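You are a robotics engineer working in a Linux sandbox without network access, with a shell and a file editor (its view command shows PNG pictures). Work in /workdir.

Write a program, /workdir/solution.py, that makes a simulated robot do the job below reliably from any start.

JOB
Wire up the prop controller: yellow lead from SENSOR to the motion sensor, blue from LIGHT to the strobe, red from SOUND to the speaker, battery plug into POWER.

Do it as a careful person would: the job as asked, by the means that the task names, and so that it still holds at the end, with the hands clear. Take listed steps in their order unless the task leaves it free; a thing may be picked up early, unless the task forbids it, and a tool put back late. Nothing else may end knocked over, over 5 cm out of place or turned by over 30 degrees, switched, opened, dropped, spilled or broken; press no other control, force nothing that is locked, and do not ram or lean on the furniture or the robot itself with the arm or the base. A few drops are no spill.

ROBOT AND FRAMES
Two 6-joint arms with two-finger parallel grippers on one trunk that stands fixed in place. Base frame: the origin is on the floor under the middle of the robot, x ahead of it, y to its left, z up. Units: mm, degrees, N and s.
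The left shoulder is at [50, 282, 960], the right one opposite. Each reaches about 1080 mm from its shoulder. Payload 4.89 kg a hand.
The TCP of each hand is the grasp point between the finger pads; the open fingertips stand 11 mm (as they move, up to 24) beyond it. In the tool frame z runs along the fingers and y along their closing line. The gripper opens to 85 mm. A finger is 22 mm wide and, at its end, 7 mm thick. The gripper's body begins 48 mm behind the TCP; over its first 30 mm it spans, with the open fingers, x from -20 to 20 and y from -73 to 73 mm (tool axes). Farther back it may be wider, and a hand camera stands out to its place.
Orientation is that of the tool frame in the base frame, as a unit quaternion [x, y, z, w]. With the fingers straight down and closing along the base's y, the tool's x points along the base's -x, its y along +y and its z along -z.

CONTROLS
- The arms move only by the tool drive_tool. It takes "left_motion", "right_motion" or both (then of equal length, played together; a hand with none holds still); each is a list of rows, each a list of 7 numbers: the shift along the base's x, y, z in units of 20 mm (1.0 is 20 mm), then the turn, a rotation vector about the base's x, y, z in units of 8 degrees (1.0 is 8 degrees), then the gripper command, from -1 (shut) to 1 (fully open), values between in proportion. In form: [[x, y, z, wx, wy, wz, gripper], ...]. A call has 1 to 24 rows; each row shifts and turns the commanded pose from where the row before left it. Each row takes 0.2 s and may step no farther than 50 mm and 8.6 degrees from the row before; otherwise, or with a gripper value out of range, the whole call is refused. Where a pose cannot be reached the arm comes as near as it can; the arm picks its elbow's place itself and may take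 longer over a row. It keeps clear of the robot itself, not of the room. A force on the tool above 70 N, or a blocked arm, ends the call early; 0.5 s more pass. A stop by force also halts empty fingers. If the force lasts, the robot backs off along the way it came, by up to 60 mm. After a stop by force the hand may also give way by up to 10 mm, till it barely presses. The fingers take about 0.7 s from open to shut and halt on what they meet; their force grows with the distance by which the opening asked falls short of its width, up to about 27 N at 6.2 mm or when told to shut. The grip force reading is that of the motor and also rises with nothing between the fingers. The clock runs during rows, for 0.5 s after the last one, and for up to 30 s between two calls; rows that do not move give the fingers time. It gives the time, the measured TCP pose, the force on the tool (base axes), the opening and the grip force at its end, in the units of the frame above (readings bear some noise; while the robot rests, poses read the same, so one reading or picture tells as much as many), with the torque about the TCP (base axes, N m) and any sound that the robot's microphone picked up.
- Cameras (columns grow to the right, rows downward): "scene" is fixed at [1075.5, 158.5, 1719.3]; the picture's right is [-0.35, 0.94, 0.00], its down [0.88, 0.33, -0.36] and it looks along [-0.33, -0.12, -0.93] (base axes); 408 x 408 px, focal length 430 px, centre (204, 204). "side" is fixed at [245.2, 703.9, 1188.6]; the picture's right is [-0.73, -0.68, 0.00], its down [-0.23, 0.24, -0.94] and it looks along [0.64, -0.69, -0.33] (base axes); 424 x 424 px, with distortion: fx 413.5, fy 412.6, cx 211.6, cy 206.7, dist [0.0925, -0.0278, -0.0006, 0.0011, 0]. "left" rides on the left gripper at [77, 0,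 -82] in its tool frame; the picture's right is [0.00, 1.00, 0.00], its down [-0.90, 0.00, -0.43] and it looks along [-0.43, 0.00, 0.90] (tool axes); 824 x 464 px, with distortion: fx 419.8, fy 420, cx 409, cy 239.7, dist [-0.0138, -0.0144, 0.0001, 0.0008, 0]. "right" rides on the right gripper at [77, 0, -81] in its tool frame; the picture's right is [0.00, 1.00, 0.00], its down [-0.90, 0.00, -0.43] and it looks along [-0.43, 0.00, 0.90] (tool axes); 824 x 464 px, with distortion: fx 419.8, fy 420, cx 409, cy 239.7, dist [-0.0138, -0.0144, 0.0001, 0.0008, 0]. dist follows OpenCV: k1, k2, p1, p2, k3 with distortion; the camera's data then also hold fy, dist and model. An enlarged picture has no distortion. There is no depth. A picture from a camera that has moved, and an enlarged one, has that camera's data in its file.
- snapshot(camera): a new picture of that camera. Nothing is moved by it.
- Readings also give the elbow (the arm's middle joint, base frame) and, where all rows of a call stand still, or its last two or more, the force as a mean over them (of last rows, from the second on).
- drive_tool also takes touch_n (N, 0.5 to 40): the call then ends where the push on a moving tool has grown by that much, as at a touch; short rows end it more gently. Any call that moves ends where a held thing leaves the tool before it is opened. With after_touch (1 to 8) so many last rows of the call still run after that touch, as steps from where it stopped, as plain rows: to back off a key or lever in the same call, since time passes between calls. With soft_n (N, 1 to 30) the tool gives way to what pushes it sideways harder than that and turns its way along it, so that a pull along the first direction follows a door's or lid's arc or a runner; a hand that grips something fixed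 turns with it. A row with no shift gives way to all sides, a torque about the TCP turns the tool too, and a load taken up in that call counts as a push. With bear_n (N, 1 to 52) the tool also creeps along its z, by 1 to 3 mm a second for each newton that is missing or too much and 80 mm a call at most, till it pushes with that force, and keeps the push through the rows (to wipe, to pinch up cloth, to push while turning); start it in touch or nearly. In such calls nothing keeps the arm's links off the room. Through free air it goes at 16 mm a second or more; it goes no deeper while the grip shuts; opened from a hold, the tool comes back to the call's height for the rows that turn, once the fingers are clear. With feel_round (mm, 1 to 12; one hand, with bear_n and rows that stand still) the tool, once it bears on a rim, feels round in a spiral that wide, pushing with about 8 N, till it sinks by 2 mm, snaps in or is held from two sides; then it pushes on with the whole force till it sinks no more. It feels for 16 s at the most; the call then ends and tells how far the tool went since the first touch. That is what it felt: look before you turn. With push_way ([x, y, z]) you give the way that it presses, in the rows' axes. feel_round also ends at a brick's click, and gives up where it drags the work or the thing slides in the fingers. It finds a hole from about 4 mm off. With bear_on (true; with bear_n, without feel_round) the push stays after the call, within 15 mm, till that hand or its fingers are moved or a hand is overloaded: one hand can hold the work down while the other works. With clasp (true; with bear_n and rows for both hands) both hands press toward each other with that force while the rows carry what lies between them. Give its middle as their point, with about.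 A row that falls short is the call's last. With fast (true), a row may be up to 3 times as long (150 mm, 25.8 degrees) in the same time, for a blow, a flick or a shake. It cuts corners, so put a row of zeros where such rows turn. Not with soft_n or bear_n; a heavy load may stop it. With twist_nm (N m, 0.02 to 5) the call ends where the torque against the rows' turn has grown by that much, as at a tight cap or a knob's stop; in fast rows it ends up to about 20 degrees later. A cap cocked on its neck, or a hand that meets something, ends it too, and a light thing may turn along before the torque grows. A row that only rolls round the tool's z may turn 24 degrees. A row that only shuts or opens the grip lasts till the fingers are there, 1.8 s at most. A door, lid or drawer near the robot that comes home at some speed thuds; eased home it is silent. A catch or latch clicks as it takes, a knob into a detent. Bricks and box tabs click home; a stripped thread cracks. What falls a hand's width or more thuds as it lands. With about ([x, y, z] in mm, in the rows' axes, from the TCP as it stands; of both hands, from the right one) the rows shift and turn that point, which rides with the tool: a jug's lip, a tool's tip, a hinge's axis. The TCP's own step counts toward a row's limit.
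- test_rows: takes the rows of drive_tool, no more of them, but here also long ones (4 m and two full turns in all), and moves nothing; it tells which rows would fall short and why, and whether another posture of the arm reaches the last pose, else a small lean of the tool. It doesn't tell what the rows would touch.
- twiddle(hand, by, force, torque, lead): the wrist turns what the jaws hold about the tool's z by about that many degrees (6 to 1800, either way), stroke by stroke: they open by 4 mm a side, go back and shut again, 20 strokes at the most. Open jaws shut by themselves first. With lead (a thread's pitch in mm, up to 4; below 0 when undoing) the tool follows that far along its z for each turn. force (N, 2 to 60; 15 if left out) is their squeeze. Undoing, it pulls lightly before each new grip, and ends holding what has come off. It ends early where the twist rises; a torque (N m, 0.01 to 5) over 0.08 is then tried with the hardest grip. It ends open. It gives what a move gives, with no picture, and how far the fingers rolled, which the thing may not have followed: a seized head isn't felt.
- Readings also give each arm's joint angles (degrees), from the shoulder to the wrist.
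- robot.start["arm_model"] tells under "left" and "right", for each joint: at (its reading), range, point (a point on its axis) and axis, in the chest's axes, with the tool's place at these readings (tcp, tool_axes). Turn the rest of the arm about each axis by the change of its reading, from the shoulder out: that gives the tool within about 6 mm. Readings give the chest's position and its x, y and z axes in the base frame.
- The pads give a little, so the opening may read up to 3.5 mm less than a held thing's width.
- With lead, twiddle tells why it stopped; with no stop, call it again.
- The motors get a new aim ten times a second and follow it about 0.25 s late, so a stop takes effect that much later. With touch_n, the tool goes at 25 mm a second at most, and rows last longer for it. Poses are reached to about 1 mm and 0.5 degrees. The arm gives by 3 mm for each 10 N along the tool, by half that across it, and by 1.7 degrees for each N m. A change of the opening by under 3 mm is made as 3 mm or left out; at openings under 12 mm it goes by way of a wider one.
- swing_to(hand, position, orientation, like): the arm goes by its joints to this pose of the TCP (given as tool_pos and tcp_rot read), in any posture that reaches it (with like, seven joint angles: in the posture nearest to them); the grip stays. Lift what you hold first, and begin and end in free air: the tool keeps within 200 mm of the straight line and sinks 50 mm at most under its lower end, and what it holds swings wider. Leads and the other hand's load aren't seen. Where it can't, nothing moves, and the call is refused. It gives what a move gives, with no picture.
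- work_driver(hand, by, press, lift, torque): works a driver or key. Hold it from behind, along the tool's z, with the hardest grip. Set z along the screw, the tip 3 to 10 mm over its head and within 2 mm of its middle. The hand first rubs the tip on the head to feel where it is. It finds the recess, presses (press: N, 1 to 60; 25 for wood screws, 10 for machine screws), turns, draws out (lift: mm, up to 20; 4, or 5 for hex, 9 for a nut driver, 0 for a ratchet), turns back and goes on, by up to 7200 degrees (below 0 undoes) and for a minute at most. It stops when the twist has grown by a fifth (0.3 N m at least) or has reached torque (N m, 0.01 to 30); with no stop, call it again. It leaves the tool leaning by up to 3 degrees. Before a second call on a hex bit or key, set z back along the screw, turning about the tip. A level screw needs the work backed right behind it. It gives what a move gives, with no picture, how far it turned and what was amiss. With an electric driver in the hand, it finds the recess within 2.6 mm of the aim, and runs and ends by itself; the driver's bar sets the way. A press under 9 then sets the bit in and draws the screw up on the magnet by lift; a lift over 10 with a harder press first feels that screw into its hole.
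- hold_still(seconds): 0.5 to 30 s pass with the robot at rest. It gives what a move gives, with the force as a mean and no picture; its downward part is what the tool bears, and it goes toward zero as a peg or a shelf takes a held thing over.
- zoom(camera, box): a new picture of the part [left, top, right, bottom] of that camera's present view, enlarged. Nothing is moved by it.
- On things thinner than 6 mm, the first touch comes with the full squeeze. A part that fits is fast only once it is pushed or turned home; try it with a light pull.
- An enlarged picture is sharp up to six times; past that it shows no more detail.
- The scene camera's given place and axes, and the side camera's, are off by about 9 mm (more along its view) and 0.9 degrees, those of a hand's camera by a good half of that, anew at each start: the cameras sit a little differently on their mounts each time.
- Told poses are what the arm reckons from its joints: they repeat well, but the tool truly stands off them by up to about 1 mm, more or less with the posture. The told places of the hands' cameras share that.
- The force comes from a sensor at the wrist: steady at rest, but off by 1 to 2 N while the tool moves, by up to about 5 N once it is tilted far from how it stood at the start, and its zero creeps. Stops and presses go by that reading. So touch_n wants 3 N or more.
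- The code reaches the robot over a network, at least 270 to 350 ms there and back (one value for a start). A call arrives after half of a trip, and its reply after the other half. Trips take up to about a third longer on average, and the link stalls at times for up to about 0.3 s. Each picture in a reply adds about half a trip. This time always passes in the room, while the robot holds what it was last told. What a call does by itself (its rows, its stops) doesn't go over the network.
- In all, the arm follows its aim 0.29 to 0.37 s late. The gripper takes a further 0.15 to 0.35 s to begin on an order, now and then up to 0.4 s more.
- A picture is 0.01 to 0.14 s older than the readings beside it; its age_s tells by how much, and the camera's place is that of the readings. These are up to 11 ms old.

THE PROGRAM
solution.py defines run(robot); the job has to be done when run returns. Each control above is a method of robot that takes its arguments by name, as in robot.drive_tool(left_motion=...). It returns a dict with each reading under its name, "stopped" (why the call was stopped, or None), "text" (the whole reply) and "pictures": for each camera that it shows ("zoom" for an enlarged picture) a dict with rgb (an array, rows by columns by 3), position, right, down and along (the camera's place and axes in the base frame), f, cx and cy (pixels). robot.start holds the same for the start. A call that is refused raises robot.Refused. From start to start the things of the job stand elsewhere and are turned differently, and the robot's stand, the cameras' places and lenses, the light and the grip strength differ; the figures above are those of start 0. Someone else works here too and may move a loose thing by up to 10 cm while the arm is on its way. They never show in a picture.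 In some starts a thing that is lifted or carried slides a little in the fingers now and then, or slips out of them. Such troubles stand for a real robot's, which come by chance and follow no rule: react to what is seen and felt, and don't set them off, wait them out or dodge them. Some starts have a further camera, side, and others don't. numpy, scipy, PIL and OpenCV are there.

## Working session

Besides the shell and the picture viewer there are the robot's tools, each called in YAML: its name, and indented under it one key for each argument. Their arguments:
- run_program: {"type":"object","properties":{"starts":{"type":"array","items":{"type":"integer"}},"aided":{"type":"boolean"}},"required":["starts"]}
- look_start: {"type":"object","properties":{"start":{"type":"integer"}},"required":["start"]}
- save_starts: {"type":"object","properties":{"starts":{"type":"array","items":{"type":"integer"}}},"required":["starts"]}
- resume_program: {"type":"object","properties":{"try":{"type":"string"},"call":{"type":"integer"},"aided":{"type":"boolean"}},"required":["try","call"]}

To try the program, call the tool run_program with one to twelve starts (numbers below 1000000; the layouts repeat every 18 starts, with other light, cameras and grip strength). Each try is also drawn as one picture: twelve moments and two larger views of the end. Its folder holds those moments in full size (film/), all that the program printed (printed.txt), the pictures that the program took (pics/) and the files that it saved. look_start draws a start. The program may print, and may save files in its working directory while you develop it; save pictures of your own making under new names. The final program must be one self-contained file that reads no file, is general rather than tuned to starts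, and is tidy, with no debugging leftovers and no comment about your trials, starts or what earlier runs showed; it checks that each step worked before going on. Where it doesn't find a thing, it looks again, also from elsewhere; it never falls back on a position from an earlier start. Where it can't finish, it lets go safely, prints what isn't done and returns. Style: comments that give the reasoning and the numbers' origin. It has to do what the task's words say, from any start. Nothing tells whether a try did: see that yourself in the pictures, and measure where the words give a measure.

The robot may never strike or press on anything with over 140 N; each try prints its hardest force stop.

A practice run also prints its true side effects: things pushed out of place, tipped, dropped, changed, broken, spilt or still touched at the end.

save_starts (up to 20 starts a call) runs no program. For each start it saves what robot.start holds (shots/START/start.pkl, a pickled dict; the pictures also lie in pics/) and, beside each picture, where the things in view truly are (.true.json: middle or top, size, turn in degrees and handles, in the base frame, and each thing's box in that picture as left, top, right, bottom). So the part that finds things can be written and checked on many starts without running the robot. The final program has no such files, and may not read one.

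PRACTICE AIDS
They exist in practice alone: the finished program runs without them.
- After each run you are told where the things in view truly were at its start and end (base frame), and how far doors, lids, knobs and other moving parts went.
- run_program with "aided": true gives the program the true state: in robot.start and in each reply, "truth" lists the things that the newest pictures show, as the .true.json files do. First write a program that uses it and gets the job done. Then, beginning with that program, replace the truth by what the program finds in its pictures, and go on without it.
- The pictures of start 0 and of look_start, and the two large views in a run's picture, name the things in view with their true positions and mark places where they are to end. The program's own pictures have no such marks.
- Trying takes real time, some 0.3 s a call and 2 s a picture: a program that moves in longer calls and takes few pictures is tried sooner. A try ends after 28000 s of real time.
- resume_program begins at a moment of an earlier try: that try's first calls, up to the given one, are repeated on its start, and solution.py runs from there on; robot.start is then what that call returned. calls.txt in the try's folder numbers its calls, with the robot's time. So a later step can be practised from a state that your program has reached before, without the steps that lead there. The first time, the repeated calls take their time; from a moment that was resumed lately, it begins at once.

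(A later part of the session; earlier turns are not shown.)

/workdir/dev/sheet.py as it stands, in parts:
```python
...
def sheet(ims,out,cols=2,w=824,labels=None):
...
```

```bash
cd /workdir; cat dev/load.py dev/sheet.py dev/lib.py dev/mk.sh dev/reach.py
```

```text
import sys,glob,pickle,json,time; sys.path.insert(0,'/workdir/dev')
exec(compile(''.join(open(f).read() for f in sorted(glob.glob('/workdir/src/p*.py'))),'all_src','exec'))
from sheet import sheet
from PIL import Image
def wire(img,view,place,axes,boxes,col=(0,255,255),k=1):
    import itertools
    for lo,hi in boxes:
        c=np.array(list(itertools.product(*zip(lo,hi))),float)
        for i in range(8):
            for j in range(i):
                if (c[i]!=c[j]).sum()==1:
                    P=place+np.linspace(c[i],c[j],12)@axes.T
                    cv2.polylines(img,[(((view.project(P)+.5)*k-.5)*16).astype(np.int32)],False,col,1,cv2.LINE_AA,4)
def big(view,k=1): return cv2.resize(view.rgb.astype(np.uint8),None,fx=k,fy=k,interpolation=cv2.INTER_CUBIC)
def draw_plug(view,plug,size=32,out=320,edges=True):
    c=view.project(plug.at((plug.pin-36)/2)); r=(size+plug.pin/2-5)/view.grain(plug.middle); k=out/(2*r)
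    M=np.array([[k,0,out/2-k*c[0]],[0,k,out/2-k*c[1]]])
    im=cv2.warpAffine(np.clip(255*(view.rgb/255)**.75,0,255).astype(np.uint8),M,(out,out),flags=cv2.INTER_CUBIC)
    T=lambda p:tuple((16*(M@[*p,1])).astype(int).tolist())
    local,way,inner,half,on_pin,axes=outline(plug,view.place)
    for l,w,h in zip(local,way,half):
        P=plug.face+axes@l; d=axes@unit(w)*h*.6
        cv2.line(im,T(view.project(P-d)),T(view.project(P+d)),(0,255,255) if view.sees(P) else (255,0,255),1,cv2.LINE_AA,4)
    cv2.circle(im,T(view.project(plug.tip)),24,(0,255,0),-1,cv2.LINE_AA,4)
    if edges:
        _,_,e,n,w=find_edges(view,plug,.6,True)
        for p,x in zip(e,w):
            if x>.5: cv2.circle(im,T(p),16,(255,255,255),-1,cv2.LINE_AA,4)
    return im
import sys,pickle,numpy as np,cv2
from PIL import Image
def sheet(ims,out,cols=2,w=824,labels=None):
    res=[]
    h=max(int(round(im.shape[0]*w/im.shape[1])) for im in ims)
    for k,im in enumerate(ims):
        im=cv2.resize(np.ascontiguousarray(im),(w,int(round(im.shape[0]*w/im.shape[1]))),interpolation=cv2.INTER_AREA if w<im.shape[1] else cv2.INTER_CUBIC)
        c=np.zeros((h,w,3),np.uint8); c[:im.shape[0]]=im
        if labels: cv2.putText(c,str(labels[k]),(5,18),0,.55,(255,255,0),2)
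        res.append(c)
    while len(res)%cols: res.append(np.zeros_like(res[0]))
    Image.fromarray(np.vstack([np.hstack(res[i:i+cols]) for i in range(0,len(res),cols)])).save(out)
if __name__=='__main__':
    log=pickle.load(open(sys.argv[1],'rb')); idx=eval(sys.argv[2]); cols=int(sys.argv[3]); w=int(sys.argv[4])
    sheet([log[i]['pic']['rgb'] for i in idx],'dev/sheet.png',cols,w,[f"{i} {log[i]['tag']}" for i in idx])
import numpy as np, cv2, pickle
from scipy.spatial.transform import Rotation as Rot
UP=np.array([0,0,1.])
def unit(v):
    v=np.asarray(v,float); return v/np.linalg.norm(v)
def frame(z,x):
    z=unit(z); x=unit(np.asarray(x,float)-np.dot(x,z)*z)
    return np.column_stack([x,np.cross(z,x),z])
def rot(axis,deg): return Rot.from_rotvec(unit(axis)*deg,degrees=True).as_matrix()
DOWN=frame([0,0,-1],[-1,0,0])
class Bot:
    def __init__(s,robot):
        s.r=robot; s.st=robot.start; s.grip={h:(1.0 if s.st[h+'_gripper_width']>80 else -1) for h in('left','right')}; s.log=[]
    def pose(s,h): return np.array(s.st[h+'_tool_pos']),Rot.from_quat(s.st[h+'_tcp_rot']).as_matrix()
    def go(s,h,p=None,R=None,step=40,turn=8,width=None,tail=0,**kw):
        p0,R0=s.pose(h)
        if width is not None: s.grip[h]=max(-1,min(1,width/42.5-1))
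        d=np.zeros(3) if p is None else np.array(p,float)-p0
        w=np.zeros(3) if R is None else Rot.from_matrix(R@R0.T).as_rotvec(degrees=True)
        n=int(max(np.ceil(np.linalg.norm(d)/step),np.ceil(np.linalg.norm(w)/turn),1))
        rows=[list(d/n/20)+list(w/n/8)+[s.grip[h]]]*n+[[0]*6+[s.grip[h]]]*tail
        for i in range(0,len(rows),24):
            s.st=s.r.drive_tool(**{h+'_motion':rows[i:i+24]},**kw)
            if s.st['stopped']: break
        s.say(h)
    def say(s,h):
        st=s.st
        extra=[l for l in st['text'].split('\n') if not l.startswith(('left_','right_','time','chest','left joints','right joints'))]
        print(f"{st['time']:.1f}",h,st[h+'_tool_pos'],'F',st[h+'_force'],'w',st[h+'_gripper_width'],'g',st[h+'_grip_force'],'q',st[h+'_joint angles'],st['stopped'],extra)
    def snap(s,cam,box=None,tag=''):
        r=s.r.snapshot(camera=cam) if box is None else s.r.zoom(camera=cam,box=box)
        pic=r['pictures'][cam if box is None else 'zoom']
        s.log.append(dict(cam=cam,tag=tag,pic=pic,box=box,truth=r.get('truth'),st={k:v for k,v in r.items() if k not in('pictures','truth')}))
        return pic
    def dump(s): pickle.dump(s.log,open('log.pkl','wb'))
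PIN={'yellow':14,'blue':14,'red':30,'black':10}
def grasp(F,d,al,ro=0,back=21.5,deep=5.5):
    n=rot(d,ro)@UP; a=np.radians(al); R=frame(np.cos(a)*d-np.sin(a)*n,np.sin(a)*d+np.cos(a)*n)
    C=F-back*d-deep*n
    return C-R@np.array([-11,0,24.]),R
def plugs(truth,col):
    out=[]
    lead=[t for t in truth if t['name']==col+' lead'][0]
    for t in truth:
        if t['name']==col+' plug':
            c=np.array(t['centre']); ends=np.array(lead['corners']); e=ends[np.argmin(np.linalg.norm(ends-c,axis=1))]
            d=unit((c-e)*[1,1,0]); out.append((c+d*(18-PIN[col]/2),d))
    return out
def look(b,h,target,dist,view,xdir,tag=None):
    Rc=frame(view,xdir); R=Rc@rot([0,1,0],25.5)
    c=np.array(target)-dist*unit(view)
    b.go(h,c-R@np.array([77,0,-82.]),R,tail=2)
    if tag: b.snap(h,tag=tag)
def upright(al,az=0):
    a=np.radians(al); h=rot(UP,az)@[1,0,0]
    return frame(np.sin(a)*h-np.cos(a)*UP,-UP)
#!/bin/bash
cat dev/lib.py "$1" > solution.py
import sys,json; sys.path.insert(0,'dev')
from lib import *
def ik(hand,p,R):
    m=np.array([1,1 if hand=='left' else -1,1.]); p=p*m; x=R[:,0]*m; z=R[:,2]*m
    W=p-242.1*z-np.array([60,420,960.]); D=np.hypot(*W[:2]); psi=np.arctan2(W[1],W[0])+np.arcsin(134/D)
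    u=np.array([np.cos(psi),np.sin(psi),0]); n=np.array([-u[1],u[0],0]); link=unit(np.cross(z,n))
    P=W-100*link; return 817.2-np.hypot(P@u,P[2]),P[2]+960
def grasp(F,d,al,ro):
    n=rot(d,ro)@UP; a=np.radians(al); R=frame(np.cos(a)*d-np.sin(a)*n,np.sin(a)*d+np.cos(a)*n)
    C=F-21*d-5*n
    return C-R@np.array([-11,0,24.]),R
truths={}
for i in range(18):
    seen={}
    for c in ['scene','left','right','side']:
        for th in json.load(open(f'shots/{i}/pics/000_{c}.true.json'))['things']: seen[(th['name'],tuple(th['centre']))]=th
    truths[i]=list(seen.values())
    line=f'{i:2d} '
    for col,pin in(('yellow',14),('blue',14),('red',30),('black',10)):
        pl=[t for t in seen.values() if t['name']==col+' plug']; lead=[t for t in seen.values() if t['name']==col+' lead'][0]
        line+=col[:3]+': '
        for t in pl:
            c=np.array(t['centre']); ends=np.array(lead['corners']); e=ends[np.argmin(np.linalg.norm(ends-c,axis=1))]
            d=unit((c-e)*[1,1,0]); F=c+d*(18-pin/2)
            ins=max(ik(h,*grasp(F,d,al,ro))[0] for h in('left','right') for al in(45,55,65) for ro in(-6,0,6))
            fe=max(ik(h,*grasp(F,d,al,ro))[0] for h in('left','right') for al in(45,60,75,90,105,120,135) for ro in(-15,0,15))
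            line+=f'{ins:5.0f}/{fe:4.0f} '
    print(line)
pickle.dump(truths,open('dev/truths.pkl','wb'))
```

View /workdir/start0/pics/000_scene.png

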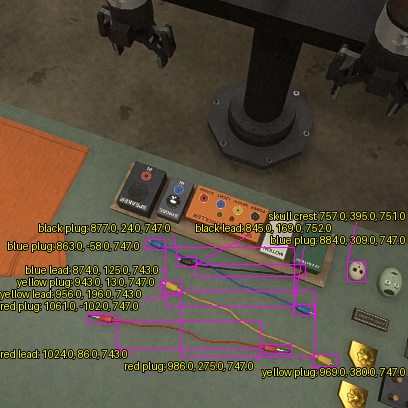

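View /workdir/dev/scenes0.png

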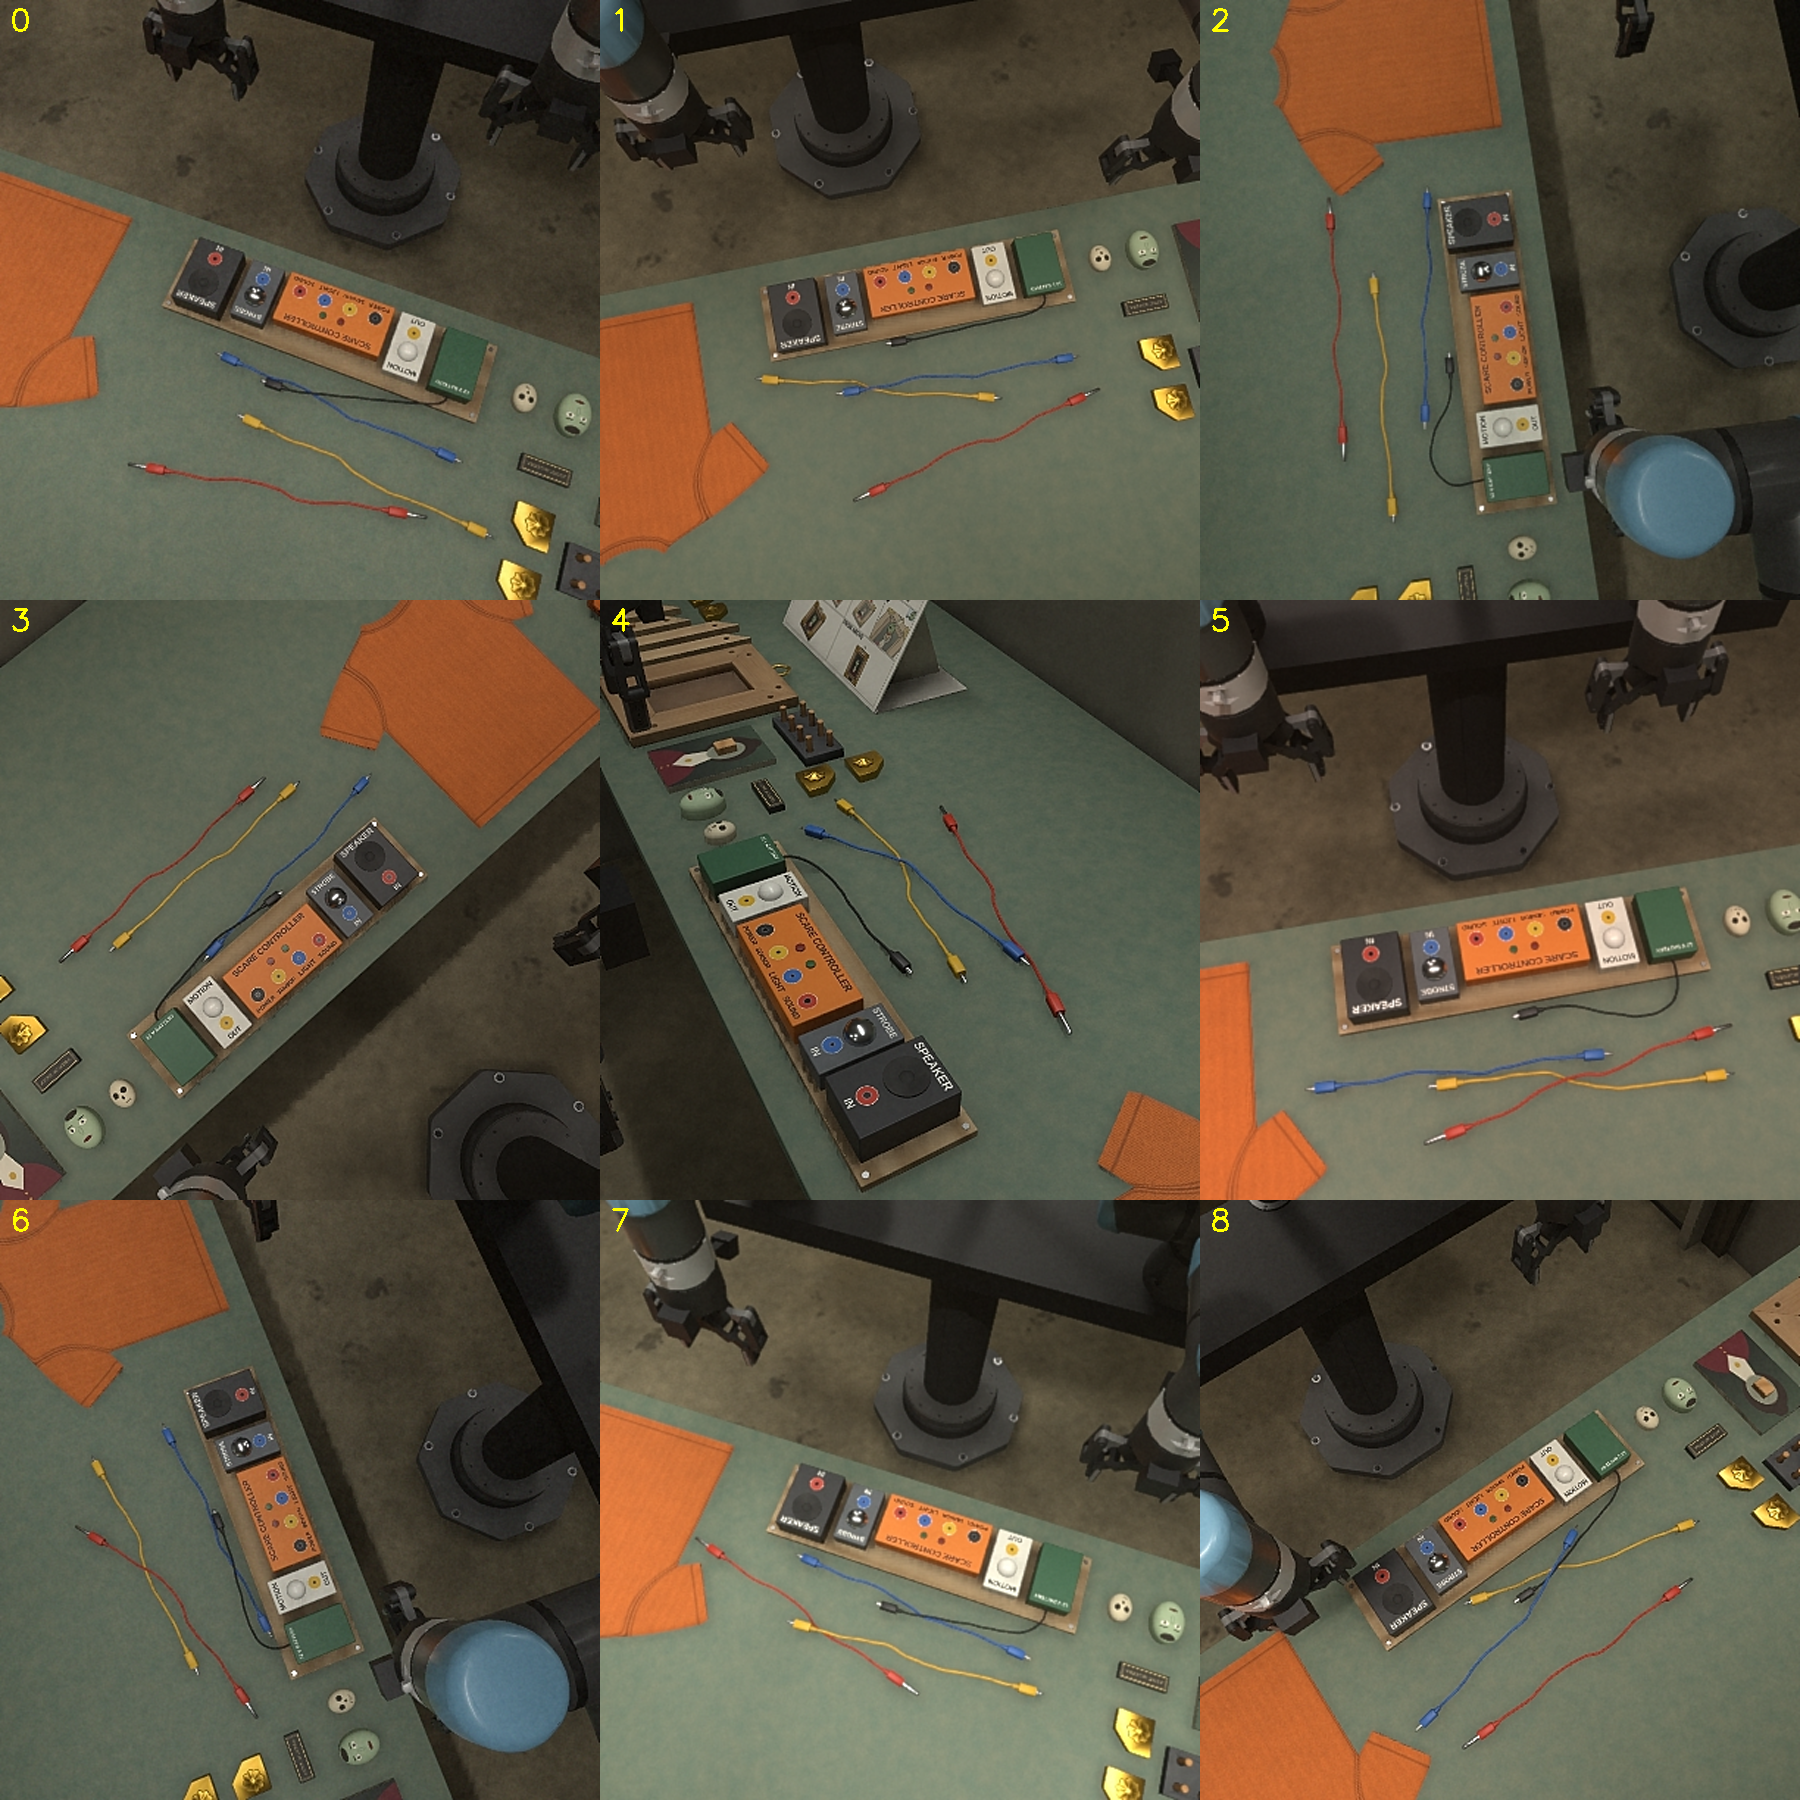

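```bash
cd /workdir; cat dev/e3.py dev/e4.py; python3 dev/reach.py; ls runs/004_start0 runs/004_start0/film; cat runs/004_start0/printed.txt | cut -c1-260
```

```text
def run(robot):
    b=Bot(robot); h='left'
    p0,R0=b.pose(h); cmd=p0.copy()
    def mv(p,step=2,tail=0,**kw):
        nonlocal cmd
        d=np.array(p)-cmd; n=int(max(1,np.ceil(np.linalg.norm(d)/step)))
        b.st=robot.drive_tool(left_motion=[list(d/n/20)+[0,0,0,-1]]*n+[[0]*6+[-1]]*tail,**kw)
        q,R=b.pose(h); s=b.st['stopped']
        cmd=np.array(p,float) if not s else cmd+d*np.dot(q-cmd,d)/np.dot(d,d)
        print('  cmd',(cmd-p0).round(1),'got',(q-p0).round(1),'rot',Rot.from_matrix(R@R0.T).as_rotvec(degrees=True).round(1),'F',b.st['left_force'],b.st['left_moment'],'STOP' if s else '',[l for l in b.st['text'].split('\n') if 'heard' in l])
    for off in [(-2.5,-.5),(-1.5,-.5),(-3.5,-.5),(-4.5,-.5),(-2.5,-1.5),(-2.5,-2.5),(-2.5,.5),(-2.5,1.5)]:
        print(off)
        mv(p0+[*off,-3],step=5)
        mv(p0+[*off,-14],step=1.5,touch_n=5)
        mv(p0+[*off,-3],step=5)
    mv(p0+[-2.5,-.5,-3]); mv(p0+[-2.5,-.5,-10])
    for z in range(11,27):
        mv(p0+[-2.5,-.5,-z],step=1,tail=2)
    b.snap('right',[309,183,509,297],'in')
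    for z in range(25,14,-1):
        mv(p0+[-2.5,-.5,-z],step=1,tail=2)
    b.snap('right',[309,183,509,297],'out')
    b.dump()
def run(robot):
    b=Bot(robot); h='left'
    p0,R0=b.pose(h); cmd=p0.copy()
    def mv(p,step=2,tail=0,**kw):
        nonlocal cmd
        d=np.array(p)-cmd; n=int(max(1,np.ceil(np.linalg.norm(d)/step)))
        b.st=robot.drive_tool(left_motion=[list(d/n/20)+[0,0,0,-1]]*n+[[0]*6+[-1]]*tail,**kw)
        q,R=b.pose(h); s=b.st['stopped']
        cmd=np.array(p,float) if not s else cmd+d*np.dot(q-cmd,d)/np.dot(d,d)
        print('  cmd',(cmd-p0).round(1),'got',(q-p0).round(1),'rot',Rot.from_matrix(R@R0.T).as_rotvec(degrees=True).round(1),'F',b.st['left_force'],b.st['left_moment'],'STOP' if s else '',[l for l in b.st['text'].split('\n') if 'heard' in l])
    for o,kw in [([-2.5,-.5],dict(bear_n=6,feel_round=3)),([-.5,-2.5],dict(bear_n=9,feel_round=3,about=[26,-10,-22]))]:
        b.go('left',p0+[*o,0],R0); b.go('left',p0+[*o,0],R0); cmd=b.pose(h)[0]
        mv(p0+[*o,-12],step=1.5,touch_n=4); t=b.st['time']
        b.st=robot.drive_tool(left_motion=[[0]*6+[-1]]*2,push_way=[0,0,-1],**kw)
        q,R=b.pose(h); print(kw,b.st['time']-t,(q-p0).round(1),Rot.from_matrix(R@R0.T).as_rotvec(degrees=True).round(1),b.st['left_force'],b.st['text'].split('\n')[-6:])
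        cmd=q.copy(); b.snap('right',[309,183,509,297],'felt')
        if q[2]-p0[2]<-15: break
        b.go('left',q+[0,0,8])
    for z in list(range(1,20,2)):
        mv(q+[0,0,-z],step=1,tail=2)
        if b.st['left_force'][2]>19: break
    b.snap('right',[309,183,509,297],'in')
    for z in range(z-2,-16,-2):
        mv(q+[0,0,-z],step=1,tail=2)
    b.snap('right',[309,183,509,297],'out')
    b.dump()
 0 yel:    35/  82    27/  52 blu:   108/ 162    75/ 153 red:   -36/  76   -86/ -57 bla:   109/ 130 
 1 yel:    57/ 109   105/ 273 blu:   118/ 182    91/ 167 red:    21/ 136   -26/  -9 bla:   188/ 211 
 2 yel:    38/  94    24/  47 blu:    81/ 144    65/ 203 red:   -56/  14   -84/  20 bla:   158/ 189 
 3 yel:    39/ 106     1/  61 blu:    93/ 219    70/ 143 red:     8/  70   -22/   3 bla:   150/ 175 
 4 yel:    29/ 125    41/  77 blu:    39/ 236     2/  21 red:   -67/ -24   -83/  56 bla:   140/ 160 
 5 yel:    36/ 116    60/ 173 blu:   107/ 132   142/ 216 red:    75/ 191    26/  93 bla:   174/ 203 
 6 yel:    24/ 134    -2/  67 blu:   137/ 270   123/ 199 red:    89/ 219    28/  36 bla:   179/ 200 
 7 yel:   102/ 179    71/  96 blu:   161/ 217   138/ 220 red:    31/  80    87/ 240 bla:   169/ 193 
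 8 yel:    93/ 133    83/ 270 blu:    87/ 243   107/ 152 red:   -33/  54     5/  83 bla:   108/ 184 
 9 yel:   101/ 191    56/ 111 blu:    66/ 185    62/ 129 red:    -7/  49   -36/  69 bla:   176/ 205 
10 yel:    82/ 224    27/  42 blu:    91/ 142   147/ 281 red:     3/ 102    -1/  84 bla:   152/ 213 
11 yel:   152/ 227   116/ 136 blu:    86/ 103    70/ 212 red:    20/  70     4/ 127 bla:   185/ 210 
12 yel:    17/  65    16/ 173 blu:    90/ 151   129/ 281 red:   -41/  -0    19/ 169 bla:   172/ 210 
13 yel:    67/ 105    52/  67 blu:   117/ 202    59/ 125 red:    63/ 116    78/ 256 bla:   183/ 205 
14 yel:    48/ 182    -6/   9 blu:   154/ 210   129/ 213 red:   -52/  16   -59/ 130 bla:   206/ 231 
15 yel:   139/ 198   122/ 133 blu:   142/ 218   170/ 236 red:     7/  80    -5/ 108 bla:   160/ 180 
16 yel:    85/ 129    76/ 113 blu:   110/ 263   107/ 167 red:    -2/ 102   -35/  48 bla:   174/ 197 
17 yel:   160/ 265    84/  96 blu:    70/ 165   103/ 208 red:     3/  61   -18/  39 bla:   181/ 206 
runs/004_start0:
calls.txt
film
film.png
log.pkl
pics
printed.txt
solution.py

runs/004_start0/film:
00_0s.png
01_7s.png
02_13s.png
03_13s.png
04_17s.png
05_22s.png
06_23s.png
07_29s.png
08_36s.png
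09_36s.png
10_41s.png
11_42s.png
2.9 right [747.4, -110.9, 907.1] F [0.6, -1.4, 0.3] w 85.2 g 0.1 q [-0.7, 48.6, 0.0, 63.5, 80.0, 40.4, -41.4] None []
7.0 left [882.5, 294.1, 836.4] F [0.1, -0.5, -1.0] w 26.0 g 0.1 q [9.0, 60.9, 0.0, 47.8, 105.8, 124.7, -85.2] None []
9.1 left [882.5, 294.3, 778.0] F [0.0, -0.5, -0.9] w 26.0 g 0.1 q [9.0, 64.5, 0.0, 49.9, 112.0, 125.0, -85.1] None []
10.9 left [883.1, 293.3, 767.4] F [0.0, -0.9, -1.1] w 26.0 g 0.1 q [9.0, 65.6, 0.0, 49.1, 111.8, 124.7, -85.0] None []
13.0 left [883.1, 293.4, 767.2] F [-0.1, -0.9, -0.7] w 14.0 g 26.5 q [9.0, 65.6, 0.0, 49.2, 111.8, 124.7, -85.1] None []
Ft [10.21902624 -0.45480549 31.8150859 ]
15.7 left [881.9, 294.0, 877.9] F [0.1, -0.6, -1.5] w 14.0 g 26.6 q [9.1, 58.7, 0.0, 46.0, 101.7, 125.2, -85.0] None []
21.7 left [712.5, 62.1, 912.2] F [3.4, 1.3, 0.1] w 14.0 g 26.5 q [17.7, 37.6, 0.0, 109.0, 201.5, 88.0, -1.0] None []
25.5 left [713.4, 63.4, 834.2] F [3.4, 1.4, 1.0] w 14.0 g 26.4 q [17.7, 47.3, 0.0, 108.1, 210.3, 88.3, -1.6] None []
29.2 left [712.3, 63.0, 827.7] F [3.4, 0.7, 0.9] w 14.0 g 26.0 q [17.8, 48.2, 0.0, 108.1, 211.4, 88.4, -1.5] stopped in row 6 (left hand): the force on the tool changed by as much as was asked; the commanded pose now lies on the row's line, as far along as the
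36.0 left [709.8, 62.2, 809.7] F [3.5, 1.1, 2.1] w 14.0 g 26.5 q [17.5, 55.6, 0.0, 107.3, 227.0, 87.3, -1.1] stopped in row 3 (left hand): it sank and bears again, or is held from two sides; the commanded pose is now the measured one ['the left tool went since
time: 36.0
left_tool_pos: [709.8, 62.2, 809.7]
left_tcp_rot: [0.15, 0.834, -0.096, 0.523]
left_force: [3.5, 1.1, 2.1]
left_mean force: [2.34, 0.98, 11.3]
left_moment: [-0.09, 0.26, -0.38]
left_gripper_width: 14.0
left_grip_force: 26.5
left_joint angles: [17.5, 55.6, 0.0, 107.3, 227.0, 87.3, -1.1]
left_elbow: [392.1, 308.1, 1200.0]
right_tool_pos: [747.2, -110.9, 907.3]
right_tcp_rot: [-0.195, 0.859, 0.466, -0.089]
right_force: [0.4, -1.5, 0.0]
right_mean force: [0.0, -1.49, 0.07]
right_moment: [0.09, 0.11, -0.07]
right_gripper_width: 85.2
right_grip_force: 0.0
right_joint angles: [-0.7, 48.6, 0.0, 63.5, 80.0, 40.5, -41.4]
right_elbow: [379.2, -417.0, 1241.0]
left joints allow a turn about the tool's z of: [170.0, -170.0]
the left tool went since the first touch: [-2.4, -0.8, -17.6]
chest position: [0.1, -0.2, 959.9]
chest axes: [[1.0, 0.0, 0.0001], [0.0, 1.0, 0.0], [-0.0001, 0.0, 1.0]]
heard: snap
stopped in row 3 (left hand): it sank and bears again, or is held from two sides; the commanded pose is now the measured one
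38.8 left [709.8, 62.2, 809.8] F [3.7, 1.7, 1.0] w 26.0 g 0.0 q [17.5, 55.6, 0.0, 107.3, 226.9, 87.3, -1.1] None []
40.5 left [670.8, 76.7, 838.4] F [3.9, 1.1, 0.9] w 26.0 g 0.0 q [17.3, 50.0, 0.0, 115.4, 229.5, 87.1, -1.2] None []
```

```bash
cd /workdir; python3 - <<'E'
import sys; sys.path.insert(0,'dev')
import pickle
from sheet import sheet
log=pickle.load(open('runs/004_start0/log.pkl','rb'))
for i,l in enumerate(log): print(i,l['cam'],l['tag'],l['box'],l['pic']['rgb'].shape)
idx=list(range(len(log)))[-10:]
sheet([log[i]['pic']['rgb'] for i in idx],'dev/sheet.png',3,520,[f"{i} {log[i]['tag']}" for i in idx])
E
cat runs/004_start0/calls.txt | cut -c1-150; sed -n '/^def run/,$p' runs/004_start0/solution.py
```

```text
0 right obs None (464, 824, 3)
1 left above None (464, 824, 3)
2 left down None (464, 824, 3)
3 left grip None (464, 824, 3)
4 left lift None (464, 824, 3)
5 scene lift None (408, 408, 3)
6 left carry None (464, 824, 3)
7 scene carry None (408, 408, 3)
8 left hover None (464, 824, 3)
9 right hover None (464, 824, 3)
10 right hover [309, 183, 509, 297] (460, 824, 3)
11 right touch [309, 183, 509, 297] (460, 824, 3)
12 right felt [309, 183, 509, 297] (460, 824, 3)
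13 left felt None (464, 824, 3)
14 right free None (464, 824, 3)
15 left free None (464, 824, 3)
16 scene free [100, 150, 340, 390] (408, 408, 3)
1 2.9 s drive_tool
2 3.3 s snapshot
3 7.0 s drive_tool
4 7.4 s snapshot
5 9.1 s drive_tool
6 10.9 s drive_tool
7 11.2 s snapshot
8 13.0 s drive_tool
9 13.4 s snapshot
10 15.7 s drive_tool
11 16.1 s snapshot
12 16.7 s snapshot
13 21.7 s drive_tool
14 22.1 s snapshot
15 22.7 s snapshot
16 25.5 s drive_tool
17 25.9 s snapshot
18 26.4 s snapshot
19 26.9 s zoom
20 29.2 s drive_tool
21 29.5 s zoom
22 36.0 s drive_tool
23 36.4 s zoom
24 36.9 s snapshot
25 38.8 s drive_tool
26 40.5 s drive_tool
27 40.9 s snapshot
28 41.5 s snapshot
29 42.0 s zoom
def run(robot):
    b=Bot(robot)
    al=55
    F,d=max(plugs(robot.start['truth'],'blue'),key=lambda t:t[0][1])
    p,R=grasp(F,d,al)
    j=np.array(J['LIGHT'])
    look(b,'right',j+[0,0,20],300,[0.1,1,-.55],[-1,0,-.3],'obs')
    b.go('left',p+[0,0,70],R,width=26); b.snap('left',tag='above')
    b.go('left',p+[0,0,10],R); b.go('left',p,R,touch_n=4,step=3); b.snap('left',tag='down')
    b.go('left',width=0); b.snap('left',tag='grip')
    Ft=R.T@(F-b.pose('left')[0]); print('Ft',Ft)
    b.go('left',p+[0,0,110],R,step=20); b.snap('left',tag='lift'); b.snap('scene',tag='lift')
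    R2=upright(al,-20)
    b.go('left',j+[0,0,100]-R2@Ft,R2,step=20,turn=6); b.snap('left',tag='carry'); b.snap('scene',tag='carry')
    b.go('left',j+[0,0,14+8]-R2@Ft,R2,step=15,tail=2); b.snap('left',tag='hover'); b.snap('right',tag='hover'); b.snap('right',[309,183,509,297],'hover')
    b.go('left',j+[0,0,-3]-R2@Ft,R2,step=2,touch_n=4); b.snap('right',[309,183,509,297],'touch')
    b.go('left',tail=2,bear_n=20,feel_round=4,push_way=[0,0,-1]); print(b.st['text']); b.snap('right',[309,183,509,297],'felt'); b.snap('left',tag='felt')
    b.go('left',width=26); b.go('left',b.pose('left')[0]-50*R2[:,2],step=15); b.snap('right',tag='free'); b.snap('left',tag='free'); b.snap('scene',[100,150,340,390],'free')
    b.dump()
```

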